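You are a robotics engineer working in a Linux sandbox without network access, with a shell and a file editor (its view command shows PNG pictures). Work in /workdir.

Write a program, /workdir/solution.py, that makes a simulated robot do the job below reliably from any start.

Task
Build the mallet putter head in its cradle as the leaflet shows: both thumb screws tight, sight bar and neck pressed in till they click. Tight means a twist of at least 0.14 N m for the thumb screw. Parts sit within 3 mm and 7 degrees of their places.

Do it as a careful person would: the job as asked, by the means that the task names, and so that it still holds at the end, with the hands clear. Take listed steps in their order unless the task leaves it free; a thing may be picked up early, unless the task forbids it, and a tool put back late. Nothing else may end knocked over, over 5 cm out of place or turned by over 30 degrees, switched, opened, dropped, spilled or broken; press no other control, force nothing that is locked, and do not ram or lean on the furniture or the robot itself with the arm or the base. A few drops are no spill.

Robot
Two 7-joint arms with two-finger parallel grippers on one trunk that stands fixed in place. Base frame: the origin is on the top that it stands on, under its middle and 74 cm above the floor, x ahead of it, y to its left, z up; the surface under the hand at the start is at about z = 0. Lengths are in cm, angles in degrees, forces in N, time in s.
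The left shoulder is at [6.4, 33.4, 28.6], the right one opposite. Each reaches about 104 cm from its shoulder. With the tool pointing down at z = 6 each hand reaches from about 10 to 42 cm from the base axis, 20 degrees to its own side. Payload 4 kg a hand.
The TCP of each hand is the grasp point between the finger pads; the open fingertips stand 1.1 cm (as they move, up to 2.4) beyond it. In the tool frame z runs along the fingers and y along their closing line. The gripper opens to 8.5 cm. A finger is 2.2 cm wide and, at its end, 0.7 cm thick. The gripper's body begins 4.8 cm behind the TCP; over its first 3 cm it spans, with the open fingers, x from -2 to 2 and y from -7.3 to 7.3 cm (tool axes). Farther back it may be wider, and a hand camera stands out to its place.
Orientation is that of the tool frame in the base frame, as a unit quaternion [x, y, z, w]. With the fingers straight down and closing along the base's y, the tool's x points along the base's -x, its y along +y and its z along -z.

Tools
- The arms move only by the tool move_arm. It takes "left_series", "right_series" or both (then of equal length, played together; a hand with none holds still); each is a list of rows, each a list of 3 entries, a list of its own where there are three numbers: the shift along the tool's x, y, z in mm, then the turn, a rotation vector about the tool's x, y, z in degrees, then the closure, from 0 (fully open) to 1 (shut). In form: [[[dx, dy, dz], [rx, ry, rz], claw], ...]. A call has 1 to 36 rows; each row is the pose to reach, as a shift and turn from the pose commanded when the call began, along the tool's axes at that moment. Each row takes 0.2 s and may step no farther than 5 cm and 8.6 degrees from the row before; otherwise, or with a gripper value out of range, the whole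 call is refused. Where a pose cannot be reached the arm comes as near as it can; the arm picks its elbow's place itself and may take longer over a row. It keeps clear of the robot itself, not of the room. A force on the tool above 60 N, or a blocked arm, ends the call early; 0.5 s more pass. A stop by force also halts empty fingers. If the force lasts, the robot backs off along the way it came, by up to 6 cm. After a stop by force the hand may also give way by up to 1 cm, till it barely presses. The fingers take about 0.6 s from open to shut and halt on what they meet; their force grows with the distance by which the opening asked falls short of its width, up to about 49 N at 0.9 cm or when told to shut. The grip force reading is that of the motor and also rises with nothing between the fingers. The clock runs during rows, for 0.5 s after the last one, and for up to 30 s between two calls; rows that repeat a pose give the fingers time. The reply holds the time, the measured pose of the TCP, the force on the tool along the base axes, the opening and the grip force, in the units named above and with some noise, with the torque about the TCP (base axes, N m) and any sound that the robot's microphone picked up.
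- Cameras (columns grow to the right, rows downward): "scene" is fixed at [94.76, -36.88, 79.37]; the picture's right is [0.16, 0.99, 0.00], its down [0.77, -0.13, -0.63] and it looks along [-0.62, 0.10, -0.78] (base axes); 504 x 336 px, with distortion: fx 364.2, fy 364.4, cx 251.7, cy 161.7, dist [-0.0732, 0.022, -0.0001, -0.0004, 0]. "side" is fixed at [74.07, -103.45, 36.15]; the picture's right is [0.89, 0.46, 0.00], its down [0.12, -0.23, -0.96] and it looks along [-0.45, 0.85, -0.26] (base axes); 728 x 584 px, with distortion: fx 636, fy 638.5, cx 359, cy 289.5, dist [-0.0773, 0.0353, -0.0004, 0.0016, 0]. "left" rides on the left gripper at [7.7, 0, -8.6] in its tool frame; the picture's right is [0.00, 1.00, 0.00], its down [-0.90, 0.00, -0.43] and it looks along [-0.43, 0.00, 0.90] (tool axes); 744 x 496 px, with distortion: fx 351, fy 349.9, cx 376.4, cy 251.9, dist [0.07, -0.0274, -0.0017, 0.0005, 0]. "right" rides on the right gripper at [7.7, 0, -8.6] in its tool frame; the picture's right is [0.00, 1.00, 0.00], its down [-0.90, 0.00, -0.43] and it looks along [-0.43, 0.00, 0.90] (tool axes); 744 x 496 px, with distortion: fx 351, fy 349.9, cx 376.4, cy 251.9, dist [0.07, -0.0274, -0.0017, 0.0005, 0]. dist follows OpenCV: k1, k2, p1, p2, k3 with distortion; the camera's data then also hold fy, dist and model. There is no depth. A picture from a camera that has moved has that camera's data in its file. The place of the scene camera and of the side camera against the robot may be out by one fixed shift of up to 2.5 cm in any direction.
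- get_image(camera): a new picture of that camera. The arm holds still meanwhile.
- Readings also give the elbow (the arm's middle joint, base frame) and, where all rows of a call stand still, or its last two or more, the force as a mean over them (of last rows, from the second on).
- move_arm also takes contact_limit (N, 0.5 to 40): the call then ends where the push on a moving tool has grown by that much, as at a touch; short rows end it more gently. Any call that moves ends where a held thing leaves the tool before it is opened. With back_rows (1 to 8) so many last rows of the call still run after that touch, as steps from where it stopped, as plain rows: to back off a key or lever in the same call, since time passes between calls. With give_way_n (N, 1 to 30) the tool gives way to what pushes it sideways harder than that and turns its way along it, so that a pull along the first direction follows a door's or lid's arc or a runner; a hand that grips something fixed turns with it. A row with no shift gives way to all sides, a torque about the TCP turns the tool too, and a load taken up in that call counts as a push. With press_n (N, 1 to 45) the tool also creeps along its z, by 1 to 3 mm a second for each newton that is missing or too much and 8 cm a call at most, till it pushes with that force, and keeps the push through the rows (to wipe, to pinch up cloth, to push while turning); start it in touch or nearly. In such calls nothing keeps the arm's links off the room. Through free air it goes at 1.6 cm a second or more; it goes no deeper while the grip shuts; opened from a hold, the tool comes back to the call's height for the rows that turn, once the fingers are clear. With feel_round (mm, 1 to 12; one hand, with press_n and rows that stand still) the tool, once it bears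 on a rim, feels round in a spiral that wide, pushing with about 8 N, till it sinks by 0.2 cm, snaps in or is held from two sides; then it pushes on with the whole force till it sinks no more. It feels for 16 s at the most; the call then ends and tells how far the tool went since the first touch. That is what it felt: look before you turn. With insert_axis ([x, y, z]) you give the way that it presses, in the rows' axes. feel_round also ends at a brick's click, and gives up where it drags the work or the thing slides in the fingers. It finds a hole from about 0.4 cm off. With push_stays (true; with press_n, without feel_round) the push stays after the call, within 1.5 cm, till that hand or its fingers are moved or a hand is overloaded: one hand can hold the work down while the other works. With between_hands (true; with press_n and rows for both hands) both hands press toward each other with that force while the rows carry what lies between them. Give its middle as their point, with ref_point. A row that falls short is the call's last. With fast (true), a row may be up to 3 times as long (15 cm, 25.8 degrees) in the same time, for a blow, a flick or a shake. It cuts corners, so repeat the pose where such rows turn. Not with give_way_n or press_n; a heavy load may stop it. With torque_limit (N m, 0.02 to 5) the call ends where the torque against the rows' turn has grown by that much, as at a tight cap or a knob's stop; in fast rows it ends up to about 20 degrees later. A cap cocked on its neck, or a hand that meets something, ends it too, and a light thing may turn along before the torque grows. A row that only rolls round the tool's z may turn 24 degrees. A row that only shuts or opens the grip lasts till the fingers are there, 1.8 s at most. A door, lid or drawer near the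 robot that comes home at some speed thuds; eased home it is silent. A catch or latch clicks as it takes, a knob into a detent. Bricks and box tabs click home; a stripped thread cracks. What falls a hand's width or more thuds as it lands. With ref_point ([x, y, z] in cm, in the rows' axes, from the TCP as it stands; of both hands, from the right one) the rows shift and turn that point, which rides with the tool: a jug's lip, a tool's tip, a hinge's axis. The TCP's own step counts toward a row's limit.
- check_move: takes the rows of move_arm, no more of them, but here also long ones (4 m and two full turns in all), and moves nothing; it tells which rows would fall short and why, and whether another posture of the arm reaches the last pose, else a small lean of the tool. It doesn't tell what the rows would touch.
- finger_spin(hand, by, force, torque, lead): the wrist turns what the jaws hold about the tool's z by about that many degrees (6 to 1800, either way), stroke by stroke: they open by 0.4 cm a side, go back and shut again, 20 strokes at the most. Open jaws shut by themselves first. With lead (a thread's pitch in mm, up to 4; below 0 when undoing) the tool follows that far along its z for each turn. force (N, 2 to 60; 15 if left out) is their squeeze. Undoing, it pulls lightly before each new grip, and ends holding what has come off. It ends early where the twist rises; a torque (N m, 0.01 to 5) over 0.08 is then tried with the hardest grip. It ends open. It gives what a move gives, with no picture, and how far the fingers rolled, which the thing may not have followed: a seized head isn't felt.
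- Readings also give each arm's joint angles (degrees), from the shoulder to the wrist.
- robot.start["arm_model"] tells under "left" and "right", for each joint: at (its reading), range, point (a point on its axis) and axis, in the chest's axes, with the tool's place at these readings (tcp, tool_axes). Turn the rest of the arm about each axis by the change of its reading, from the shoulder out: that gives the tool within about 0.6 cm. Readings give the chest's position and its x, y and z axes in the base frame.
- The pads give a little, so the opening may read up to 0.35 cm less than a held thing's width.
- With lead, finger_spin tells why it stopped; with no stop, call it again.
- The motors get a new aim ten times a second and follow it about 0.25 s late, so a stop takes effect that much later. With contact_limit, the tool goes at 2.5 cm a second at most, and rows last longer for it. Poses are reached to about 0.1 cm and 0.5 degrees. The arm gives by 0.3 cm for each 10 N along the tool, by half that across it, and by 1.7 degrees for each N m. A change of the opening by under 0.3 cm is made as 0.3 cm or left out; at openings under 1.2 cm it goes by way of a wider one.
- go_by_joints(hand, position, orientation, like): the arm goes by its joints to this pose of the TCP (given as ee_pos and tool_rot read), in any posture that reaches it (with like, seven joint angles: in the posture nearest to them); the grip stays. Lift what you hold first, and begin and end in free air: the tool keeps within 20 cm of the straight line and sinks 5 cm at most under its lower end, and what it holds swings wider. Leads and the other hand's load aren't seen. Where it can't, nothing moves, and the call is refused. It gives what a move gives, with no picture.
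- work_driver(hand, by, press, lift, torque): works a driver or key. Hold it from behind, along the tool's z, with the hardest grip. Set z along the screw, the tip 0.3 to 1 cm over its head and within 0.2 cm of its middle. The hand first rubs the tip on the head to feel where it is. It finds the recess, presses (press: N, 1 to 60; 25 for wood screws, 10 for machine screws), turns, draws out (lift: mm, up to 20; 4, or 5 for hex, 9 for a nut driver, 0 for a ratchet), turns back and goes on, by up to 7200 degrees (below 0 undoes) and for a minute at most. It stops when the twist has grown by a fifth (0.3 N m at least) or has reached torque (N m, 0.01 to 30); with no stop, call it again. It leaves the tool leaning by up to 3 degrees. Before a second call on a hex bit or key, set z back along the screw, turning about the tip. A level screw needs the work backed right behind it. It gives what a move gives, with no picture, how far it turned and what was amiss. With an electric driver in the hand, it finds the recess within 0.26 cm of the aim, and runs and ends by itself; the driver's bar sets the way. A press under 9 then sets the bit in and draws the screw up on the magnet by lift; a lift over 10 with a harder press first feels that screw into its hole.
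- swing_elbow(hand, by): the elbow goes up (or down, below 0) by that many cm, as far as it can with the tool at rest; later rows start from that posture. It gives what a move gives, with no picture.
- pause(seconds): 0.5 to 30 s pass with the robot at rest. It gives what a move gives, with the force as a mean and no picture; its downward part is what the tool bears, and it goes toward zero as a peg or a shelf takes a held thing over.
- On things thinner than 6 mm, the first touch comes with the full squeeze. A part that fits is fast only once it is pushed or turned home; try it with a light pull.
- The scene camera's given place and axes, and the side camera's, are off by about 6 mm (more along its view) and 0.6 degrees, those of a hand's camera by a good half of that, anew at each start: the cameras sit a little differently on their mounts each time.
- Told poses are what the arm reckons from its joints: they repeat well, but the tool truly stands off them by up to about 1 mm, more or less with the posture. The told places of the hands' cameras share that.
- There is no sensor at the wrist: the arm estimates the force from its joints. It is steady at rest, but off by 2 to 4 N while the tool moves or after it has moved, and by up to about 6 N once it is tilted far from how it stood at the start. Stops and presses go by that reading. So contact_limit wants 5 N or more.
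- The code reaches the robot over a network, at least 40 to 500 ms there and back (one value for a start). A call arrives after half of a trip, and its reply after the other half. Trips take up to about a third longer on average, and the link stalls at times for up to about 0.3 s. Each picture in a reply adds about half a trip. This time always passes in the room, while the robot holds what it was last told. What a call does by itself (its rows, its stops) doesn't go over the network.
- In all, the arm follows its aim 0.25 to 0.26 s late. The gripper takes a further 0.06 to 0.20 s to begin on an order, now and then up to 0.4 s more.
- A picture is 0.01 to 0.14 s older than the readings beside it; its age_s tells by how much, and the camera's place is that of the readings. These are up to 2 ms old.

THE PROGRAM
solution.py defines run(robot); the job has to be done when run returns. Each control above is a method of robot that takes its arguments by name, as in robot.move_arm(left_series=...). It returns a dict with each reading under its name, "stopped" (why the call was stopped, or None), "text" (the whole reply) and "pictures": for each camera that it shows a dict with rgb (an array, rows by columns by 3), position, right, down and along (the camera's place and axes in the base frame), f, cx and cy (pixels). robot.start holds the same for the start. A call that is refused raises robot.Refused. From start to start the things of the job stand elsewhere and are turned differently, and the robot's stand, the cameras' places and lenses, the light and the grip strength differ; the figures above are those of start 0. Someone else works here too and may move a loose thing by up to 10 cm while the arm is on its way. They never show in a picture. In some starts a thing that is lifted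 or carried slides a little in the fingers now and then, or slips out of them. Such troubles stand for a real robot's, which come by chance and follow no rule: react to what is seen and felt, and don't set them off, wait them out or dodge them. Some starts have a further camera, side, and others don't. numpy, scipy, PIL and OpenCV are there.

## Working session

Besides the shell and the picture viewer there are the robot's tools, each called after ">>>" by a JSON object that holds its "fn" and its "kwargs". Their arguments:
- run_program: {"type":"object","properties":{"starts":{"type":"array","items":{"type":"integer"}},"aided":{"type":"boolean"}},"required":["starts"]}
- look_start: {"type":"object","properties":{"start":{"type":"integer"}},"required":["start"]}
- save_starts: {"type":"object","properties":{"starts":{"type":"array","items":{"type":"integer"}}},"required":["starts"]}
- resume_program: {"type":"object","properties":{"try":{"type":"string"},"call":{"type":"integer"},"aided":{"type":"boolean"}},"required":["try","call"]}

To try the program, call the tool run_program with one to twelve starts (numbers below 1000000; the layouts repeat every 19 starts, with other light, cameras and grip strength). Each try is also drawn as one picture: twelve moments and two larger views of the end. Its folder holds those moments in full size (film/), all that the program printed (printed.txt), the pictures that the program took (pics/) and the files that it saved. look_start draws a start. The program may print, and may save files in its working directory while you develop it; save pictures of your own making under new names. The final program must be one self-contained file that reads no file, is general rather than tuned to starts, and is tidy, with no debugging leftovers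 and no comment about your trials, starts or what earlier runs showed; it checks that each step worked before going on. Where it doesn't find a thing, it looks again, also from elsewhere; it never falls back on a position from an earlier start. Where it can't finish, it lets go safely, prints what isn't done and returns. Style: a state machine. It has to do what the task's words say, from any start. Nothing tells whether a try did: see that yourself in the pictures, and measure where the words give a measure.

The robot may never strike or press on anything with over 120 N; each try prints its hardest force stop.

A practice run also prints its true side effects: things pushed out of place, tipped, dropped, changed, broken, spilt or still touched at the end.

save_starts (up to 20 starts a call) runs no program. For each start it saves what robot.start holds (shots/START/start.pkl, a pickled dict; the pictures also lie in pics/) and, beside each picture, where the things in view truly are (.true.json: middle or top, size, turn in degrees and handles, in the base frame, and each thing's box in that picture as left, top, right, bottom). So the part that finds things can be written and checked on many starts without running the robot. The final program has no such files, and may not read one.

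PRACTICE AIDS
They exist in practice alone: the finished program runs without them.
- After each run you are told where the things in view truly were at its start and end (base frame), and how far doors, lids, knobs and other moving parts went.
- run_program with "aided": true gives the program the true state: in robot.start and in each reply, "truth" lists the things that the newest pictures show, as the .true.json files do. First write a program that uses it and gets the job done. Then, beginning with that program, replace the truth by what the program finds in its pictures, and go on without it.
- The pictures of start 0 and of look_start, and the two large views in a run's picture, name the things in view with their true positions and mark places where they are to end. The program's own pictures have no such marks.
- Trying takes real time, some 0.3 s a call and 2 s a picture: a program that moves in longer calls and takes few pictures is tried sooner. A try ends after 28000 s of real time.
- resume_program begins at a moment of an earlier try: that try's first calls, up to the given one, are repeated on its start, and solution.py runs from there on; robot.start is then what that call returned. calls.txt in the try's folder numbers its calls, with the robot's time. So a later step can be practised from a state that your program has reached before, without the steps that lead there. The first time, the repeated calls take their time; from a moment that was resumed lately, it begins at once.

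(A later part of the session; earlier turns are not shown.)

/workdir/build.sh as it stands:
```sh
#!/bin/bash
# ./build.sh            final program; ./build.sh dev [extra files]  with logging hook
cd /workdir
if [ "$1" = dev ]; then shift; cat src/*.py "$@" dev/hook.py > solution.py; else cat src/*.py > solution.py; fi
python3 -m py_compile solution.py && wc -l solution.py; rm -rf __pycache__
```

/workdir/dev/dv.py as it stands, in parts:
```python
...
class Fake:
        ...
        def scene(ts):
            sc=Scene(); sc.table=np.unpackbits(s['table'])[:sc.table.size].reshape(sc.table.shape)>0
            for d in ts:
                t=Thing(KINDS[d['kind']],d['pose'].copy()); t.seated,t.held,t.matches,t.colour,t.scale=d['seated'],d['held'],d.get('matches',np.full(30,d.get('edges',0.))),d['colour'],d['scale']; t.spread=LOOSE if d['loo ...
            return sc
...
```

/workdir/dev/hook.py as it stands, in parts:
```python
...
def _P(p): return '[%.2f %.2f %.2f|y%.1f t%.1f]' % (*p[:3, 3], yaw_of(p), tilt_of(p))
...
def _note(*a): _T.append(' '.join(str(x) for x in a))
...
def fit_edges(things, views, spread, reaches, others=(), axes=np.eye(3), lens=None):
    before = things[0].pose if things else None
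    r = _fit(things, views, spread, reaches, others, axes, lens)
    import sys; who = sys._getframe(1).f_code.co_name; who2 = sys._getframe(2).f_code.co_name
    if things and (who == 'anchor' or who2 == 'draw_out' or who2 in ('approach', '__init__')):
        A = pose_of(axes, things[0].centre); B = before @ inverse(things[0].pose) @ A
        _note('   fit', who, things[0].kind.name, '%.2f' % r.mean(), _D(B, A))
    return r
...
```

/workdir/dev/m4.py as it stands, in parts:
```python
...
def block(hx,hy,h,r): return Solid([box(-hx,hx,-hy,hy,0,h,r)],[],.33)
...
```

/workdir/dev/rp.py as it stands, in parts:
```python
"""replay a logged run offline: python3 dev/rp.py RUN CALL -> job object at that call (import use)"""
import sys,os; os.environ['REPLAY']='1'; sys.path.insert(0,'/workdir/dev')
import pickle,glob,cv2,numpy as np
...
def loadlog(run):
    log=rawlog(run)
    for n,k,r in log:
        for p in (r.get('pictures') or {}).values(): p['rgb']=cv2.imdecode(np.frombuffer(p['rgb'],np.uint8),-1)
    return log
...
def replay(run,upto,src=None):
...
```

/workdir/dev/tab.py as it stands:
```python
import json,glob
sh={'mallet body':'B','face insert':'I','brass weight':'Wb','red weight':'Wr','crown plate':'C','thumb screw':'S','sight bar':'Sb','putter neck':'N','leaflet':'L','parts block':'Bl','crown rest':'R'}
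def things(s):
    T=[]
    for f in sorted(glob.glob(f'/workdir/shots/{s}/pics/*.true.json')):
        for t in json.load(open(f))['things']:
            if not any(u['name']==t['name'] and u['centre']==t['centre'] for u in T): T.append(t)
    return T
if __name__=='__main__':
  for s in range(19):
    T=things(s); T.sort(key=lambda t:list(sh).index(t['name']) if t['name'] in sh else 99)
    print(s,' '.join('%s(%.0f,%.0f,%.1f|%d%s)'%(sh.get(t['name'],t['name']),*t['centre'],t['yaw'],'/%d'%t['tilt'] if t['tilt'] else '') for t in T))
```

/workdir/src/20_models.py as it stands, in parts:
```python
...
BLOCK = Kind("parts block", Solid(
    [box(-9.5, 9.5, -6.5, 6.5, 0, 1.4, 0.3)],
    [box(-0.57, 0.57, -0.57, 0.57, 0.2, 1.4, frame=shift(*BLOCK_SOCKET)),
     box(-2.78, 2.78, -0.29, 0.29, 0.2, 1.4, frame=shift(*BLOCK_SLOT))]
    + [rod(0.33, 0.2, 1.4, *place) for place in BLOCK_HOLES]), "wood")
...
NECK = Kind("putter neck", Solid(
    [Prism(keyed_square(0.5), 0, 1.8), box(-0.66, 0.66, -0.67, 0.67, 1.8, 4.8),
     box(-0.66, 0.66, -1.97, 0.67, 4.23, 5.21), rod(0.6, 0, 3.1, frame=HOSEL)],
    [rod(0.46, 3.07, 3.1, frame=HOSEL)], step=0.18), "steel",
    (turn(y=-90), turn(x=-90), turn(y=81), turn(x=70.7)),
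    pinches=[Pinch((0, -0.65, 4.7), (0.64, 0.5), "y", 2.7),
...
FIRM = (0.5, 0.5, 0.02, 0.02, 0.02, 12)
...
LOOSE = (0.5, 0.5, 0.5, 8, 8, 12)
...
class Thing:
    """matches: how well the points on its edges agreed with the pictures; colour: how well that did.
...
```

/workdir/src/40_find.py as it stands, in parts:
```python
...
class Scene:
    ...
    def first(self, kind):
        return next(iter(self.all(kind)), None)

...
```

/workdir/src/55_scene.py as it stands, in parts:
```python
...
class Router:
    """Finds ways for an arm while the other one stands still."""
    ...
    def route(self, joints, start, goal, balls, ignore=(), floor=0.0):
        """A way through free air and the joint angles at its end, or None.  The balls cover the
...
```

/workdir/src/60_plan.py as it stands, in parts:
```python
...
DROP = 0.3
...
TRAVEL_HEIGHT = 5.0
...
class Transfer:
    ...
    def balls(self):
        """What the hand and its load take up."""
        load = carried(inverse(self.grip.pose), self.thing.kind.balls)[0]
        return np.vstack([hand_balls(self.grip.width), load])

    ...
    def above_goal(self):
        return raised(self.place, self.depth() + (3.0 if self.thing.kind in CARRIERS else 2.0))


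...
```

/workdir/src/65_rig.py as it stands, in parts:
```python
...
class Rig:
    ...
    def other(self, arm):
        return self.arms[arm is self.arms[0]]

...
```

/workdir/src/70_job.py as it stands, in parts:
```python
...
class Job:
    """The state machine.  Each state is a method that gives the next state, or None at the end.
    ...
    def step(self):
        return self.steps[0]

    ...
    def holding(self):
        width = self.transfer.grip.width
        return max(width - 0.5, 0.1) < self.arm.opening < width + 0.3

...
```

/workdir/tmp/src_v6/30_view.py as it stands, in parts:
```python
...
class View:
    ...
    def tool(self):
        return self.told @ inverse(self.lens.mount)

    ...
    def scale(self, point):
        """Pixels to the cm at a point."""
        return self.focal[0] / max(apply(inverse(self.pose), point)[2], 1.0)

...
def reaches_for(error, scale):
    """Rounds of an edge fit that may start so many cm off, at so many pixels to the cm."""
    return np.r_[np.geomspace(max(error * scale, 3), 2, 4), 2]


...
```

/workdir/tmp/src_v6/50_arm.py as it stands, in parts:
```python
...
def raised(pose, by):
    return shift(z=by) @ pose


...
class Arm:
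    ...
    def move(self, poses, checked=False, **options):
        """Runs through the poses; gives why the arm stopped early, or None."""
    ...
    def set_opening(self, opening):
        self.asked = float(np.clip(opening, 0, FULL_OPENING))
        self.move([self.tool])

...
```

```bash
cd /workdir; export OMP_NUM_THREADS=1 OPENBLAS_NUM_THREADS=1; cat > dev/r4.py <<'E'
import sys; sys.path.insert(0,'/workdir/dev')
from rp import *
G,job=replay('014_start65',735)
globals().update({k:v for k,v in G.items() if not k.startswith('__')})
log=loadlog('014_start65'); arm=job.arm; block=job.scene.first(BLOCK)
for up in (0,1,2,3):
    view=arm.view(log[735][2]['pictures']['right'],job.rig.other(arm)); view.told=raised(view.told,up)
    job.part.pose=view.tool@job.hold.pose; reaches=reaches_for(0.5,view.scale(job.part.centre))
    print(up,[round(fit_edges([Thing(BLOCK,pose)],[view],spread,reaches,[job.part]).mean(),2) for pose,spread in ((block.pose,FIRM),(raised(block.pose,2.5),LOOSE))])
E
python3 dev/r4.py | tail -4; cat dev/e5.sh; sed -n 1,200p dev/e5.py | head -60
```

```text
1 setbacks: the brass weight slipped out of the fingers 
 brass weight into the right front pocket: the brass weight slipped out of the fingers
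#!/bin/bash
export OMP_NUM_THREADS=1 OPENBLAS_NUM_THREADS=1; cd /workdir
a=(); b=(); i=0; for r in "$@"; do if ((i%2)); then b+=($r); else a+=($r); fi; i=$((i+1)); done
python3 dev/e5.py "${a[@]}" > tmp/o1.txt 2>&1 & python3 dev/e5.py "${b[@]}" > tmp/o2.txt 2>&1; wait; cat tmp/o1.txt tmp/o2.txt | cut -c1-700
"""perception regression on aided snapshots: python3 dev/e5.py RUN.. ; prints problems and score ranges"""
import sys; sys.path.insert(0,'/workdir/dev')
from dv import *
from tab import sh
import collections
ST=collections.defaultdict(list); bad=0; N=0
for run in sys.argv[1:]:
    S,get=snaps(run); out=[]
    for c,s in S.items():
        if s['state'] not in('locate','inspect','search'): continue
        v,sc,_=get(c); T=[u for u in v.truth or [] if 'centre' in u]
        if not T: continue
        point=v.on_plane([v.middle+(0,-20)],1)[0]; before=list(sc.things)
        if s['part'] is not None and s['state']=='locate': sc.things[s['part']].scale=0
        review_things(sc,[v],point); find_things(sc,[v])
        def near(t):
            c_=[u for u in T if u['name']==t.kind.name]
            u=min(c_,key=lambda u:np.linalg.norm(t.centre-u['centre'])) if c_ else None
            return u,(np.linalg.norm(t.centre-u['centre']) if u else 99)
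        for t in before:
            if t not in sc.things and near(t)[1]<1: out.append('#%d LOST %s%s'%(c,sh[t.kind.name],'(refound)' if any(np.linalg.norm(o.centre-t.centre)<1.5 for o in sc.all(t.kind)) else ''))
        for t in sc.things:
            if t.seated or t.kind is LEAFLET: continue
            u,d=near(t); close=np.linalg.norm(t.centre-point)<9 and v.shows(v.project(t.centre))
            if t not in before and d>1.5: out.append('#%d FALSE %s %.2f/%.2f s%d'%(c,sh[t.kind.name],t.edges,t.colour,t.scale))
            elif close and t.kind.pinches:
                N+=1
                if d>.35 or abs(tilt_of(t.pose)-u['tilt'])>8: out.append('#%d %s d%.1f t%d/%s %.2f/%.2f'%(c,sh[t.kind.name],d,tilt_of(t.pose),u and u['tilt'],t.edges,t.colour))
                else: ST[sh[t.kind.name]].append((t.edges,t.colour,t.score))
    bad+=len(out); print(run,' | '.join(out),flush=True)
print('bad',bad,'of',N,' '.join('%s e%.2f c%.2f s%.2f/%.2f'%(k,*np.median(a,0),np.min(a,0)[2]) for k,a in ST.items()))Traceback (most recent call last):
  File "/workdir/dev/r4.py", line 9, in <module>
    print(up,[round(fit_edges([Thing(BLOCK,pose)],[view],spread,reaches,[job.part]).mean(),2) for pose,spread in ((block.pose,FIRM),(raised(block.pose,2.5),LOOSE))])
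                    ~~~~~~~~~^^^^^^^^^^^^^^^^^^^^^^^^^^^^^^^^^^^^^^^^^^^^^^^^^^^^^^
  File "/workdir/runs/014_start65/solution.py", line 2457, in fit_edges
    import sys; who = sys._getframe(1).f_code.co_name; who2 = sys._getframe(2).f_code.co_name
                                                              ~~~~~~~~~~~~~^^^
ValueError: call stack is not deep enough
```

```bash
cd /workdir; export OMP_NUM_THREADS=1 OPENBLAS_NUM_THREADS=1; sed -i 's/round(fit_edges(/round(_fit(/; s/if not k.startswith(.__.)/if not k.startswith("__")/' dev/r4.py; python3 dev/r4.py | tail -4; dev/e5.sh 009_start23 010_start23 010_start30 011_start27 012_start22 012_start24 012_start26 013_start38 013_start40 013_start45 013_start47 013_start49 013_start50 | cut -c1-400
```

```text
0 [np.float64(0.84), np.float64(0.38)]
1 [np.float64(0.45), np.float64(0.55)]
2 [np.float64(0.44), np.float64(0.87)]
3 [np.float64(0.44), np.float64(0.87)]
009_start23 
010_start30 #98 Wb d0.5 t0/0 0.62/0.65
012_start22 #407 Sb d0.1 t19/28 0.92/0.87
012_start26 #214 FALSE I 0.68/0.64 s8 | #233 FALSE I 0.77/0.40 s14 | #249 FALSE I 0.44/0.51 s13 | #261 FALSE I 0.73/0.67 s13 | #265 FALSE I 0.87/0.63 s13 | #269 I d24.4 t0/27 0.91/0.56
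013_start40 
013_start47 #135 FALSE I 0.51/0.40 s7
013_start50 
bad 9 of 196 B e0.83 c0.95 s0.89/0.87 I e0.83 c0.88 s0.84/0.74 Wb e0.70 c0.86 s0.75/0.59 S e0.86 c0.83 s0.86/0.62 Sb e0.90 c0.88 s0.88/0.74 Wr e0.72 c0.90 s0.80/0.69 C e0.74 c0.89 s0.81/0.77 N e0.67 c0.91 s0.76/0.71
010_start23 #103 Wb d6.7 t179/0 0.62/0.49 | #107 Wb d6.7 t179/0 0.66/0.45 | #111 Wb d6.8 t179/0 0.66/0.41 | #115 Wb d6.8 t179/0 0.67/0.44 | #119 Wb d6.8 t179/0 0.64/0.45 | #123 Wb d6.7 t179/0 0.65/0.43 | #127 Wb d6.7 t179/0 0.66/0.44 | #131 Wb d6.7 t179/0 0.66/0.50 | #135 Wb d6.7 t179/0 0.66/0.43 | #139 Wb d6.7 t179/0 0.64/0.49 | #143 Wb d6.7 t179/0 0.65/0.43 | #147 Wb d6.7 t179/0 0.65/0.47 | #151
011_start27 #14 FALSE S 0.45/0.46 s12 | #30 FALSE S 0.39/0.53 s17 | #428 Wb d0.4 t97/90 0.70/0.92
012_start24 
013_start38 
013_start45 #51 LOST Wb
013_start49 
bad 18 of 221 B e0.85 c0.94 s0.90/0.86 I e0.94 c0.90 s0.84/0.80 Wb e0.67 c0.88 s0.76/0.64 S e0.81 c0.78 s0.79/0.66 N e0.67 c0.84 s0.75/0.54 Wr e0.70 c0.90 s0.80/0.66 Sb e0.91 c0.87 s0.89/0.83 C e0.80 c0.94 s0.86/0.77
```

```bash
cd /workdir; cat > dev/stress.py <<'E'

# ---- dev only: lets go of parts in mid-carry, to exercise the recovery ----
_carry=Job.carry; _seen=set(); _rng=[]
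def carry(self):
    arm,tr=self.arm,self.transfer
    if not _rng: _rng.append(np.random.default_rng(int(np.asarray(arm.robot.start['pictures']['left']['rgb']).sum())))
    if self.step.name not in _seen and self.holding():
        _seen.add(self.step.name)
        if _rng[0].random()<(0.7 if self.part.kind is NECK else 0.3):
            way=Router(self.scene,arm,self.rig.other(arm).balls()).route(arm.joints,arm.tool,tr.above_goal(),tr.balls(),[self.part],TRAVEL_HEIGHT)
            if way:
                arm.parked=False; arm.move(way[0][:1+int(_rng[0].random()*len(way[0]))],checked=True)
                _note('   STRESS DROP',self.part.kind.name,_P(arm.tool)); arm.set_opening(tr.grip.width+0.8); arm.move([arm.tool]*3); arm.set_opening(0.0)
    return _carry(self)
Job.carry=carry
E
./build.sh dev dev/stress.py
```

```text
2625 solution.py
```

>>> {"fn": "run_program", "kwargs": {"starts": [89,87,83,92,93,94,76,78,81,84,85,88], "aided": true}}

```text
start 89: the program ran to its end; ended at 1704 s after 961 calls; force stops 0; side effects: none; picture: runs/020_start89/film.png
truly, at the start (base frame, cm): mallet body middle [14.8, 1.7, 1.3], turned -159.0 degrees; face insert middle [35.0, -29.5, 1.3], turned -94.0 degrees; brass weight middle [43.4, -7.4, 1.1], turned 122.0 degrees; brass weight middle [35.6, -14.7, 2.7], turned -177.0 degrees; red weight middle [26.6, -9.3, 1.9], turned -109.0 degrees; red weight middle [27.8, -13.9, 1.9], turned -158.0 degrees; crown plate middle [25.6, 33.5, 0.9], turned 33.0 degrees; thumb screw middle [21.0, -9.4, 1.0], turned -73.0 degrees; thumb screw middle [40.9, -30.6, 1.0], turned 150.0 degrees; sight bar middle [8.3, -22.5, 0.5], turned -148.0 degrees; putter neck middle [40.1, -9.0, 1.1], turned 140.0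 degrees; leaflet middle [57.7, -13.0, 13.3], turned -86.0 degrees; parts block middle [30.7, -34.2, 0.7], turned -94.0 degrees; crown rest middle [33.0, 24.4, 0.5], turned -90.0 degrees; masking tape middle [70.0, -53.0, 1.3], turned -90.0 degrees
truly, at the end (base frame, cm): mallet body middle [30.5, -10.1, 2.1], turned -90.0 degrees; face insert middle [19.5, -9.9, 0.2], turned 174.0 degrees; brass weight middle [28.7, -6.0, 2.3], turned 123.0 degrees; brass weight middle [28.8, -14.2, 2.3], turned 179.0 degrees; red weight middle [33.3, -7.0, 2.3], turned -98.0 degrees; red weight middle [33.3, -13.2, 2.3], turned 96.0 degrees; crown plate middle [30.9, -10.1, 3.0], turned -90.0 degrees; thumb screw middle [31.0, -6.8, 3.3], turned -80.0 degrees; thumb screw middle [31.0, -13.4, 3.3], turned -60.0 degrees; sight bar middle [30.9, -10.1, 3.1], turned 90.0 degrees; putter neck middle [26.2, -14.5, 5.6], turned -90.0 degrees; parts block middle [30.6, -34.3, 0.7], turned -93.0 degrees; crown rest middle [33.0, 24.4, 0.5], turned -90.0 degrees
10 setbacks: the red weight slipped out of the fingers | the face insert slipped out of the fingers | the face insert does not lie as it did | the face insert does not go down to its place | the face insert is not where it was seen | the face insert does not lie as it did 
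 The putter head is built.
calls 961 real 2352 s, of which robot 1608 s

start 87: the program ran to its end; ended at 1481 s after 972 calls; force stops 0; side effects: none; picture: runs/020_start87/film.png
truly, at the start (base frame, cm): mallet body middle [27.9, -6.9, 1.3], turned 105.0 degrees; face insert middle [51.2, -31.9, 1.3], turned -37.0 degrees; brass weight middle [41.5, -27.4, 1.9], turned 118.0 degrees; brass weight middle [41.4, -45.2, 1.1], turned -26.0 degrees; red weight middle [44.8, -18.7, 1.1], turned -157.0 degrees; red weight middle [24.5, -24.8, 1.1], turned 109.0 degrees; crown plate middle [6.5, -15.5, 0.4], turned 146.0 degrees; thumb screw middle [25.8, -31.6, 1.0], turned 174.0 degrees; thumb screw middle [62.3, -19.7, 1.0], turned 102.0 degrees; sight bar middle [28.1, -39.0, 0.5], turned -138.0 degrees; putter neck middle [40.0, -51.7, 1.1], turned -173.0 degrees; leaflet middle [49.1, 3.8, 13.3], turned -46.0 degrees; parts block middle [52.8, -38.1, 0.7], turned -37.0 degrees; crown rest middle [13.0, 5.2, 0.5], turned -45.0 degrees
truly, at the end (base frame, cm): mallet body middle [35.7, -21.0, 2.1], turned -45.0 degrees; face insert middle [32.4, -24.3, 2.3], turned -45.0 degrees; brass weight middle [37.4, -25.1, 2.3], turned 121.0 degrees; brass weight middle [31.5, -19.3, 2.3], turned -26.0 degrees; red weight middle [39.9, -21.1, 2.3], turned -159.0 degrees; red weight middle [35.5, -16.7, 2.3], turned 125.0 degrees; crown plate middle [36.0, -20.7, 3.0], turned -46.0 degrees; thumb screw middle [33.7, -18.3, 3.3], turned 170.0 degrees; thumb screw middle [38.4, -22.9, 3.3], turned 156.0 degrees; sight bar middle [36.0, -20.7, 3.1], turned 135.0 degrees; putter neck middle [35.8, -27.2, 5.6], turned -45.0 degrees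; leaflet middle [49.1, 3.8, 13.3], turned -46.0 degrees; ferrules carton middle [33.2, 40.3, 2.8], turned -48.0 degrees; crown rest middle [13.0, 5.2, 0.5], turned -45.0 degrees; parts block middle [52.9, -38.1, 0.7], turned -37.0 degrees; lead tape carton middle [21.9, 50.2, 2.8], turned -41.0 degrees
4 setbacks: the face insert slipped out of the fingers | the jaws shut to 0.00 cm, which is not the face insert | the thumb screw slipped out of the fingers | the thumb screw is not in its seat 
 The putter head is built.
calls 972 real 2228 s, of which robot 1874 s

start 83: the program ran to its end; ended at 1095 s after 585 calls; force stops 0; side effects: none; picture: runs/020_start83/film.png
truly, at the start (base frame, cm): mallet body middle [12.8, -16.7, 1.3], turned -54.0 degrees; face insert middle [35.1, -50.9, 1.3], turned -91.0 degrees; brass weight middle [24.9, -31.5, 2.7], turned -99.0 degrees; brass weight middle [25.3, -27.7, 2.7], turned 99.0 degrees; red weight middle [41.2, -52.1, 1.1], turned 48.0 degrees; red weight middle [30.6, -27.7, 1.9], turned 47.0 degrees; crown plate middle [32.3, 8.2, 1.1], turned 148.0 degrees; thumb screw middle [13.5, -34.5, 1.0], turned 96.0 degrees; thumb screw middle [19.9, -34.6, 1.0], turned 76.0 degrees; sight bar middle [17.8, -50.6, 0.5], turned 141.0 degrees; putter neck middle [39.1, -38.2, 1.1], turned 121.0 degrees; leaflet middle [58.2, -21.1, 13.3], turned -78.0 degrees; parts block middle [31.0, -55.8, 0.7], turned -91.0 degrees; ferrules carton middle [72.0, 15.0, 2.8], turned -93.0 degrees; masking tape middle [70.0, -73.0, 1.3], turned -90.0 degrees; crown rest middle [27.6, 0.9, 0.5], turned -107.0 degrees
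truly, at the end (base frame, cm): mallet body middle [30.5, -30.0, 2.1], turned -90.0 degrees; face insert middle [25.8, -30.1, 2.3], turned -90.0 degrees; brass weight middle [28.6, -26.0, 2.3], turned -91.0 degrees; brass weight middle [28.7, -34.2, 2.3], turned 103.0 degrees; red weight middle [33.3, -33.0, 2.3], turned 36.0 degrees; red weight middle [33.2, -26.9, 2.3], turned 59.0 degrees; crown plate middle [30.8, -30.0, 3.0], turned -89.0 degrees; thumb screw middle [31.0, -26.7, 3.3], turned 109.0 degrees; thumb screw middle [31.0, -33.3, 3.3], turned 75.0 degrees; sight bar middle [30.9, -30.0, 3.1], turned -89.0 degrees; putter neck middle [26.1, -34.4, 5.6], turned -90.0 degrees; parts block middle [31.0, -55.8, 0.7], turned -91.0 degrees
1 setbacks: the crown plate slipped out of the fingers 
 The putter head is built.
calls 585 real 1840 s, of which robot 1500 s

start 92: the program ran to its end; ended at 1208 s after 710 calls; force stops 0; side effects: none; picture: runs/020_start92/film.png
truly, at the start (base frame, cm): mallet body middle [16.5, -2.7, 1.3], turned 65.0 degrees; face insert middle [43.8, -24.1, 1.3], turned -45.0 degrees; brass weight middle [33.2, -22.3, 0.9], turned -37.0 degrees; brass weight middle [23.3, -13.4, 1.9], turned -154.0 degrees; red weight middle [27.9, -26.2, 1.1], turned -65.0 degrees; red weight middle [49.9, -22.2, 1.1], turned -128.0 degrees; crown plate middle [27.3, 16.6, 0.4], turned 137.0 degrees; thumb screw middle [34.9, -38.6, 1.0], turned -82.0 degrees; thumb screw middle [46.6, -12.9, 1.0], turned -20.0 degrees; sight bar middle [36.8, -14.7, 2.1], turned 149.0 degrees; putter neck middle [31.6, -0.7, 1.1], turned 164.0 degrees; leaflet middle [53.3, -0.5, 13.3], turned -45.0 degrees; parts block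 middle [44.5, -30.4, 0.7], turned -45.0 degrees
truly, at the end (base frame, cm): mallet body middle [28.6, -13.9, 2.1], turned -45.0 degrees; face insert middle [25.3, -17.2, 2.3], turned -45.0 degrees; brass weight middle [30.3, -18.1, 2.3], turned -29.0 degrees; brass weight middle [24.5, -12.3, 2.3], turned -159.0 degrees; red weight middle [32.8, -14.1, 2.3], turned -52.0 degrees; red weight middle [28.4, -9.8, 2.3], turned -124.0 degrees; crown plate middle [28.9, -13.7, 3.0], turned -46.0 degrees; thumb screw middle [26.6, -11.2, 3.3], turned -85.0 degrees; thumb screw middle [31.3, -15.9, 3.3], turned -17.0 degrees; sight bar middle [28.9, -13.6, 3.1], turned 134.0 degrees; putter neck middle [28.7, -20.1, 5.6], turned -45.0 degrees; leaflet middle [53.3, -0.5, 13.3], turned -45.0 degrees; parts block middle [44.5, -30.4, 0.7], turned -45.0 degrees; ferrules carton middle [26.2, 47.4, 2.8], turned -48.0 degrees; crown rest middle [5.9, 12.3, 0.5], turned -45.0 degrees
5 setbacks: the fingers met something on their way down | no grip found for the brass weight | no grip found for the brass weight | the red weight slipped out of the fingers | the putter neck slipped out of the fingers 
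 The putter head is built.
calls 710 real 1976 s, of which robot 1158 s

start 93: the program ran to its end; ended at 1247 s after 687 calls; force stops 0; side effects: none; picture: runs/020_start93/film.png
truly, at the start (base frame, cm): mallet body middle [11.9, 2.8, 1.3], turned 96.0 degrees; face insert middle [33.3, -27.2, 1.3], turned -88.0 degrees; brass weight middle [20.1, -15.5, 1.1], turned -139.0 degrees; brass weight middle [43.9, -33.9, 1.1], turned 139.0 degrees; red weight middle [40.7, -42.8, 1.1], turned -21.0 degrees; red weight middle [34.6, -0.9, 0.9], turned -81.0 degrees; crown plate middle [23.8, 25.2, 1.0], turned -170.0 degrees; thumb screw middle [41.2, -11.6, 1.0], turned 109.0 degrees; thumb screw middle [38.7, -18.4, 1.0], turned -97.0 degrees; sight bar middle [17.5, -38.0, 0.5], turned 141.0 degrees; putter neck middle [11.8, -13.5, 1.1], turned 163.0 degrees; leaflet middle [55.6, -3.3, 13.3], turned -95.0 degrees; masking tape middle [70.0, -53.0, 1.3], turned -90.0 degrees; parts block middle [29.4, -32.3, 0.7], turned -88.0 degrees; mug middle [58.0, -73.0, 4.8], turned -50.0 degrees; shaft shims carton middle [72.0, -70.0, 2.8], turned -95.0 degrees
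truly, at the end (base frame, cm): mallet body middle [30.5, -10.0, 2.1], turned -89.0 degrees; face insert middle [25.8, -10.1, 2.3], turned -89.0 degrees; brass weight middle [28.6, -6.0, 2.3], turned -123.0 degrees; brass weight middle [28.8, -14.1, 2.3], turned 148.0 degrees; red weight middle [33.3, -6.9, 2.3], turned -25.0 degrees; red weight middle [33.4, -13.1, 2.3], turned 180.0 degrees; crown plate middle [30.9, -10.0, 3.0], turned -89.0 degrees; thumb screw middle [31.1, -13.3, 3.3], turned -105.0 degrees; thumb screw middle [31.0, -6.7, 3.3], turned -97.0 degrees; sight bar middle [30.9, -10.0, 3.1], turned -90.0 degrees; putter neck middle [26.2, -14.5, 5.6], turned -90.0 degrees; parts block middle [29.4, -32.3, 0.7], turned -88.0 degrees; crown rest middle [32.9, 24.6, 0.5], turned -90.0 degrees
4 setbacks: the mallet body slipped out of the fingers | the crown plate slipped out of the fingers | the thumb screw slipped out of the fingers | the putter neck slipped out of the fingers 
 The putter head is built.
calls 687 real 1852 s, of which robot 1575 s

start 94: the program ran to its end; ended at 905 s after 605 calls; force stops 0; side effects: none; picture: runs/020_start94/film.png
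truly, at the start (base frame, cm): mallet body middle [18.7, 2.6, 1.3], turned 15.0 degrees; face insert middle [29.3, -38.7, 1.3], turned -100.0 degrees; brass weight middle [35.1, -20.3, 1.1], turned 135.0 degrees; brass weight middle [36.2, -40.1, 1.1], turned 31.0 degrees; red weight middle [21.0, -24.6, 1.1], turned -145.0 degrees; red weight middle [24.2, -17.9, 1.9], turned 24.0 degrees; crown plate middle [7.4, 18.1, 0.4], turned -46.0 degrees; thumb screw middle [35.7, -5.7, 1.0], turned 175.0 degrees; thumb screw middle [37.2, -30.1, 1.0], turned -35.0 degrees; sight bar middle [11.7, -12.6, 0.5], turned 41.0 degrees; putter neck middle [32.6, -26.2, 1.1], turned 170.0 degrees; leaflet middle [52.3, -17.2, 13.3], turned -94.0 degrees; parts block middle [24.5, -42.9, 0.7], turned -100.0 degrees
truly, at the end (base frame, cm): mallet body middle [25.5, -15.0, 2.1], turned -89.0 degrees; face insert middle [20.8, -15.1, 2.3], turned -89.0 degrees; brass weight middle [23.6, -10.9, 2.3], turned 142.0 degrees; brass weight middle [23.8, -19.1, 2.3], turned 54.0 degrees; red weight middle [28.3, -11.8, 2.3], turned -144.0 degrees; red weight middle [28.3, -18.1, 2.3], turned 28.0 degrees; crown plate middle [25.9, -15.0, 3.0], turned -89.0 degrees; thumb screw middle [26.1, -18.3, 3.3], turned 168.0 degrees; thumb screw middle [26.0, -11.7, 3.3], turned -23.0 degrees; sight bar middle [25.9, -15.0, 3.1], turned 91.0 degrees; putter neck middle [21.2, -19.5, 5.6], turned -89.0 degrees; parts block middle [24.5, -42.8, 0.7], turned -100.0 degrees; crown rest middle [27.9, 19.5, 0.5], turned -90.0 degrees
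2 setbacks: the crown plate slipped out of the fingers | the sight bar slipped out of the fingers 
 The putter head is built.
calls 605 real 1587 s, of which robot 927 s

start 76: the program ran to its end; ended at 1256 s after 723 calls; force stops 0; side effects: none; picture: runs/020_start76/film.png
truly, at the start (base frame, cm): mallet body middle [18.6, -18.5, 1.3], turned 90.0 degrees; face insert middle [48.1, -28.7, 1.3], turned -45.0 degrees; brass weight middle [34.7, -22.2, 1.9], turned 34.0 degrees; brass weight middle [29.2, -23.5, 2.7], turned 97.0 degrees; red weight middle [67.2, -38.6, 1.1], turned 92.0 degrees; red weight middle [38.9, -12.2, 1.1], turned -117.0 degrees; crown plate middle [25.8, 9.2, 1.2], turned 137.0 degrees; thumb screw middle [34.8, -31.6, 1.0], turned -32.0 degrees; thumb screw middle [31.7, -37.8, 1.0], turned -50.0 degrees; sight bar middle [34.7, -52.6, 0.5], turned 68.0 degrees; putter neck middle [23.3, -38.2, 1.1], turned 163.0 degrees; leaflet middle [61.2, -6.2, 13.3], turned -32.0 degrees; parts block middle [48.9, -35.1, 0.7], turned -45.0 degrees; crown rest middle [22.0, 5.0, 0.5], turned -59.0 degrees
truly, at the end (base frame, cm): mallet body middle [35.7, -20.9, 2.1], turned -45.0 degrees; face insert middle [32.4, -24.3, 2.3], turned -45.0 degrees; brass weight middle [37.4, -25.1, 2.3], turned 21.0 degrees; brass weight middle [31.5, -19.4, 2.3], turned 100.0 degrees; red weight middle [35.5, -16.8, 2.3], turned 104.0 degrees; red weight middle [39.9, -21.1, 2.3], turned -108.0 degrees; crown plate middle [36.0, -20.7, 3.0], turned -45.0 degrees; thumb screw middle [38.4, -22.9, 3.3], turned 63.0 degrees; thumb screw middle [33.7, -18.3, 3.3], turned -35.0 degrees; sight bar middle [36.0, -20.7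, 3.1], turned 135.0 degrees; putter neck middle [35.8, -27.1, 5.6], turned -45.0 degrees; ferrules carton middle [33.2, 40.3, 2.8], turned -48.0 degrees; crown rest middle [21.9, 4.9, 0.5], turned -59.0 degrees; parts block middle [48.8, -35.2, 0.7], turned -45.0 degrees; lead tape carton middle [21.9, 50.2, 2.8], turned -41.0 degrees
8 setbacks: the jaws shut to 0.00 cm, which is not the brass weight | the brass weight is not where it was seen | the red weight slipped out of the fingers | the red weight is not in its seat | the crown plate slipped out of the fingers | the crown plate slipped out of the fingers 
 The putter head is built.
calls 723 real 2002 s, of which robot 1199 s

start 78: the program did not end by itself; ended at 576 s after 373 calls; force stops 0; side effects: none; picture: runs/020_start78/film.png
truly, at the start (base frame, cm): mallet body middle [14.5, -12.7, 1.3], turned -121.0 degrees; face insert middle [32.4, -42.1, 1.3], turned -87.0 degrees; brass weight middle [27.8, -10.2, 1.1], turned 24.0 degrees; brass weight middle [18.7, -43.5, 1.1], turned 75.0 degrees; red weight middle [36.7, -30.0, 1.1], turned 86.0 degrees; red weight middle [18.6, -25.7, 1.1], turned -71.0 degrees; crown plate middle [34.1, 24.1, 1.0], turned 151.0 degrees; thumb screw middle [36.6, -33.9, 1.0], turned -1.0 degrees; thumb screw middle [38.5, -9.8, 1.0], turned 149.0 degrees; sight bar middle [26.7, -25.2, 2.1], turned 11.0 degrees; putter neck middle [40.0, -21.3, 1.1], turned 139.0 degrees; crown rest middle [32.9, 14.5, 0.5], turned -90.0 degrees; leaflet middle [56.4, -22.6, 13.3], turned -95.0 degrees; parts block middle [28.6, -47.2, 0.7], turned -87.0 degrees; masking tape middle [70.0, -63.0, 1.3], turned -90.0 degrees; mug middle [58.0, -83.0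, 4.8], turned -50.0 degrees
truly, at the end (base frame, cm): mallet body middle [30.5, -19.9, 2.1], turned -89.0 degrees; face insert middle [25.8, -20.0, 2.3], turned 91.0 degrees; brass weight middle [28.7, -24.1, 2.3], turned 46.0 degrees; brass weight middle [28.6, -15.9, 2.3], turned 117.0 degrees; red weight middle [33.2, -23.2, 3.2], turned 25.0 degrees; red weight middle [33.3, -16.8, 2.3], turned -72.0 degrees; crown plate middle [34.1, 24.1, 1.0], turned 151.0 degrees; thumb screw middle [36.6, -33.9, 1.0], turned -1.0 degrees; thumb screw middle [38.5, -9.8, 1.0], turned 149.0 degrees; sight bar middle [33.1, -2.4, 0.5], turned 0.0 degrees; putter neck middle [40.0, -21.3, 1.1], turned 139.0 degrees; leaflet middle [56.4, -22.6, 13.3], turned -95.0 degrees; parts block middle [28.5, -47.3, 0.7], turned -87.0 degrees; crown rest middle [32.9, 14.5, 0.5], turned -90.0 degrees

start 81: the program ran to its end; ended at 1508 s after 905 calls; force stops 0; side effects: none; picture: runs/020_start81/film.png
truly, at the start (base frame, cm): mallet body middle [17.1, -4.3, 1.3], turned 57.0 degrees; face insert middle [46.0, -26.6, 1.3], turned -39.0 degrees; brass weight middle [53.6, -21.4, 1.1], turned 22.0 degrees; brass weight middle [55.6, -26.5, 1.1], turned -95.0 degrees; red weight middle [44.2, -46.6, 1.1], turned 21.0 degrees; red weight middle [42.6, -14.6, 1.1], turned 121.0 degrees; crown plate middle [0.4, 19.1, 1.2], turned 0.0 degrees; thumb screw middle [30.0, -1.7, 1.0], turned 70.0 degrees; thumb screw middle [39.7, -22.3, 1.0], turned 130.0 degrees; sight bar middle [29.3, -38.3, 0.5], turned -157.0 degrees; putter neck middle [53.1, -33.6, 4.3], turned -39.0 degrees; leaflet middle [41.5, 6.4, 13.3], turned -43.0 degrees; parts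 block middle [47.4, -32.9, 0.7], turned -39.0 degrees; crown rest middle [6.5, 16.4, 0.5], turned -83.0 degrees
truly, at the end (base frame, cm): mallet body middle [28.6, -13.9, 2.1], turned -45.0 degrees; face insert middle [25.4, -17.2, 2.3], turned -45.0 degrees; brass weight middle [30.3, -18.0, 2.3], turned 21.0 degrees; brass weight middle [24.4, -12.3, 2.3], turned -34.0 degrees; red weight middle [28.4, -9.7, 2.3], turned 24.0 degrees; red weight middle [32.8, -14.1, 2.3], turned 122.0 degrees; crown plate middle [28.9, -13.6, 3.0], turned -44.0 degrees; thumb screw middle [26.6, -11.2, 3.3], turned 62.0 degrees; thumb screw middle [31.4, -15.8, 3.3], turned 151.0 degrees; sight bar middle [28.9, -13.6, 3.1], turned 136.0 degrees; putter neck middle [28.7, -20.1, 5.6], turned -45.0 degrees; leaflet middle [41.5, 6.4, 13.3], turned -43.0 degrees; parts block middle [47.3, -32.9, 0.7], turned -39.0 degrees; ferrules carton middle [26.2, 47.4, 2.8], turned -48.0 degrees; crown rest middle [6.6, 16.4, 0.5], turned -83.0 degrees
10 setbacks: the face insert slipped out of the fingers | the brass weight slipped out of the fingers | no way with the crown plate like this | the sight bar slipped out of the fingers | the sight bar is not in its seat | the sight bar is not where it was seen 
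 The putter head is built.
calls 905 real 2211 s, of which robot 1426 s

start 84: the program ran to its end; ended at 1409 s after 741 calls; force stops 0; side effects: none; picture: runs/020_start84/film.png
truly, at the start (base frame, cm): mallet body middle [20.5, 10.5, 1.3], turned -79.0 degrees; face insert middle [32.3, -30.2, 1.3], turned -91.0 degrees; brass weight middle [19.9, -1.7, 1.1], turned 109.0 degrees; brass weight middle [22.4, -18.1, 0.9], turned -118.0 degrees; red weight middle [22.4, -13.8, 0.9], turned 176.0 degrees; red weight middle [21.3, -8.6, 0.9], turned 68.0 degrees; crown plate middle [34.6, 22.8, 1.2], turned 73.0 degrees; thumb screw middle [32.3, 1.8, 1.0], turned -88.0 degrees; thumb screw middle [9.0, -25.9, 1.0], turned 41.0 degrees; sight bar middle [15.4, -21.7, 0.5], turned -143.0 degrees; putter neck middle [43.1, -27.7, 1.1], turned 136.0 degrees; leaflet middle [58.5, -11.8, 13.3], turned -84.0 degrees; crown rest middle [39.5, 21.1, 0.5], turned -108.0 degrees; parts block middle [28.2, -35.2, 0.7], turned -91.0 degrees
truly, at the end (base frame, cm): mallet body middle [30.5, -10.1, 2.1], turned -90.0 degrees; face insert middle [25.8, -10.1, 2.3], turned -90.0 degrees; brass weight middle [28.7, -5.9, 2.3], turned 115.0 degrees; brass weight middle [28.7, -14.1, 2.3], turned 51.0 degrees; red weight middle [33.3, -13.1, 2.3], turned 83.0 degrees; red weight middle [33.3, -6.9, 2.3], turned -69.0 degrees; crown plate middle [30.8, -10.0, 3.0], turned -90.0 degrees; thumb screw middle [31.0, -6.8, 3.3], turned -134.0 degrees; thumb screw middle [31.0, -13.4, 3.3], turned 8.0 degrees; sight bar middle [30.9, -10.1, 3.1], turned 90.0 degrees; putter neck middle [26.2, -14.5, 5.6], turned -90.0 degrees; parts block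 middle [28.2, -35.2, 0.7], turned -91.0 degrees; crown rest middle [39.5, 21.0, 0.5], turned -108.0 degrees
1 setbacks: the putter neck slipped out of the fingers 
 The putter head is built.
calls 741 real 2050 s, of which robot 1678 s

start 85: the program ran to its end; ended at 1252 s after 739 calls; force stops 0; side effects: none; picture: runs/020_start85/film.png
truly, at the start (base frame, cm): mallet body middle [31.0, 17.1, 1.3], turned 132.0 degrees; face insert middle [34.0, -18.0, 1.3], turned -90.0 degrees; brass weight middle [22.5, 3.3, 1.1], turned -5.0 degrees; brass weight middle [27.2, -2.5, 1.9], turned -49.0 degrees; red weight middle [16.9, -27.8, 1.1], turned -134.0 degrees; red weight middle [29.9, -8.7, 1.9], turned 33.0 degrees; crown plate middle [26.2, 42.3, 1.0], turned 15.0 degrees; thumb screw middle [44.2, -23.6, 1.0], turned -141.0 degrees; thumb screw middle [38.8, -9.0, 1.0], turned 20.0 degrees; sight bar middle [25.8, -28.6, 1.9], turned 0.0 degrees; putter neck middle [13.4, -18.4, 1.1], turned -25.0 degrees; leaflet middle [58.2, 8.4, 13.3], turned -81.0 degrees; crown rest middle [33.0, 34.5, 0.5], turned -90.0 degrees; parts block middle [30.0, -23.0, 0.7], turned -90.0 degrees
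truly, at the end (base frame, cm): mallet body middle [30.6, 0.0, 2.1], turned -90.0 degrees; face insert middle [25.9, -0.1, 2.3], turned -90.0 degrees; brass weight middle [28.7, 4.0, 2.3], turned 4.0 degrees; brass weight middle [28.8, -4.2, 2.3], turned -54.0 degrees; red weight middle [33.4, -3.2, 2.3], turned -138.0 degrees; red weight middle [33.3, 3.1, 2.3], turned 35.0 degrees; crown plate middle [30.9, -0.1, 3.0], turned -90.0 degrees; thumb screw middle [31.1, 3.3, 3.3], turned -118.0 degrees; thumb screw middle [31.1, -3.3, 3.3], turned 15.0 degrees; sight bar middle [31.0, 0.0, 3.1], turned -91.0 degrees; putter neck middle [26.2, -4.5, 5.6], turned -89.0 degrees; crown rest middle [33.0, 34.5, 0.5], turned -90.0 degrees; parts block middle [30.0, -23.0, 0.7], turned -90.0 degrees; mug middle [58.0, -63.0, 4.8], turned -50.0 degrees
5 setbacks: the brass weight slipped out of the fingers | the brass weight is not in its seat | the thumb screw slipped out of the fingers | the sight bar slipped out of the fingers | the putter neck slipped out of the fingers 
 The putter head is built.
calls 739 real 1972 s, of which robot 1644 s

start 88: the program did not end by itself; ended at 827 s after 599 calls; force stops 0; side effects: none; picture: runs/020_start88/film.png
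truly, at the start (base frame, cm): mallet body middle [22.6, -4.7, 1.3], turned -106.0 degrees; face insert middle [40.0, -41.1, 1.3], turned -123.0 degrees; brass weight middle [26.5, -23.2, 1.7], turned 82.0 degrees; brass weight middle [16.0, -31.9, 1.1], turned 3.0 degrees; red weight middle [19.4, -37.8, 1.1], turned 176.0 degrees; red weight middle [32.5, -9.6, 1.1], turned 78.0 degrees; crown plate middle [40.9, 20.1, 1.0], turned 49.0 degrees; thumb screw middle [42.0, -22.2, 1.0], turned 103.0 degrees; thumb screw middle [41.9, -28.4, 1.0], turned -73.0 degrees; sight bar middle [33.9, -16.1, 2.1], turned 48.0 degrees; putter neck middle [15.1, -20.3, 1.1], turned 159.0 degrees; leaflet middle [56.9, -16.6, 13.3], turned -92.0 degrees; parts block middle [34.0, -43.1, 0.7], turned -123.0 degrees; mug middle [58.0, -83.0, 4.8], turned -50.0 degrees; crown rest middle [32.9, 14.5, 0.5], turned -90.0 degrees; masking tape middle [70.0, -63.0, 1.3], turned -90.0 degrees
truly, at the end (base frame, cm): mallet body middle [30.6, -20.0, 2.1], turned -88.0 degrees; face insert middle [25.9, -20.1, 2.3], turned -88.0 degrees; brass weight middle [28.6, -15.9, 2.3], turned 27.0 degrees; brass weight middle [28.9, -24.1, 2.3], turned 33.0 degrees; red weight middle [33.3, -16.8, 2.3], turned 170.0 degrees; red weight middle [33.5, -23.0, 2.3], turned -120.0 degrees; crown plate middle [30.9, -20.0, 3.0], turned -88.0 degrees; thumb screw middle [42.0, -22.2, 1.0], turned 103.0 degrees; thumb screw middle [31.0, -16.6, 3.3], turned -119.0 degrees; sight bar middle [39.5, -4.1, 0.5], turned 0.0 degrees; putter neck middle [15.1, -20.3, 1.1], turned 159.0 degrees; leaflet middle [56.9, -16.6, 13.3], turned -92.0 degrees; parts block middle [34.0, -43.1, 0.7], turned -123.0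 degrees; crown rest middle [32.9, 14.5, 0.5], turned -90.0 degrees
```

```bash
cd /workdir; for r in 78 88; do ls -la runs/020_start$r | head -14; tail -c 600 runs/020_start$r/printed.txt; tail -4 runs/020_start$r/calls.txt; done; free -m; df -h /workdir | tail -1; du -sh runs
```

```text
total 1764
drwxr-xr-x  4 agent agent    4096 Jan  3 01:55 .
drwxr-xr-x 67 agent agent    4096 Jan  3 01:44 ..
-rw-r--r--  1 agent agent    7902 Jan  1  1970 calls.txt
drwxr-xr-x  2 agent agent    4096 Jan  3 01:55 film
-rw-r--r--  1 agent agent 1645215 Jan  1  1970 film.png
drwxr-xr-x  2 agent agent    4096 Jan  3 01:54 pics
-rw-r--r--  1 agent agent       0 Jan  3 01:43 printed.txt
-rw-r--r--  1 agent agent  133439 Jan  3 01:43 solution.py
370 571.3 s get_image
371 572.7 s check_move
372 575.2 s move_arm
373 575.4 s get_image
total 1620
drwxr-xr-x  4 agent agent    4096 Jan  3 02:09 .
drwxr-xr-x 67 agent agent    4096 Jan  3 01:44 ..
-rw-r--r--  1 agent agent   12781 Jan  1  1970 calls.txt
drwxr-xr-x  2 agent agent    4096 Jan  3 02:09 film
-rw-r--r--  1 agent agent 1481847 Jan  1  1970 film.png
drwxr-xr-x  2 agent agent   12288 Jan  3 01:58 pics
-rw-r--r--  1 agent agent       0 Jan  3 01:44 printed.txt
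-rw-r--r--  1 agent agent  133439 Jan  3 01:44 solution.py
596 740.2 s move_arm
597 740.9 s move_arm
598 802.7 s finger_spin
599 827.4 s finger_spin
               total        used        free      shared  buff/cache   available
Mem:            3984         260        3806          13          83        3724
Swap:              0           0           0
/dev/vda        252G  5.0G   77G   7% /
3.2G	runs
```

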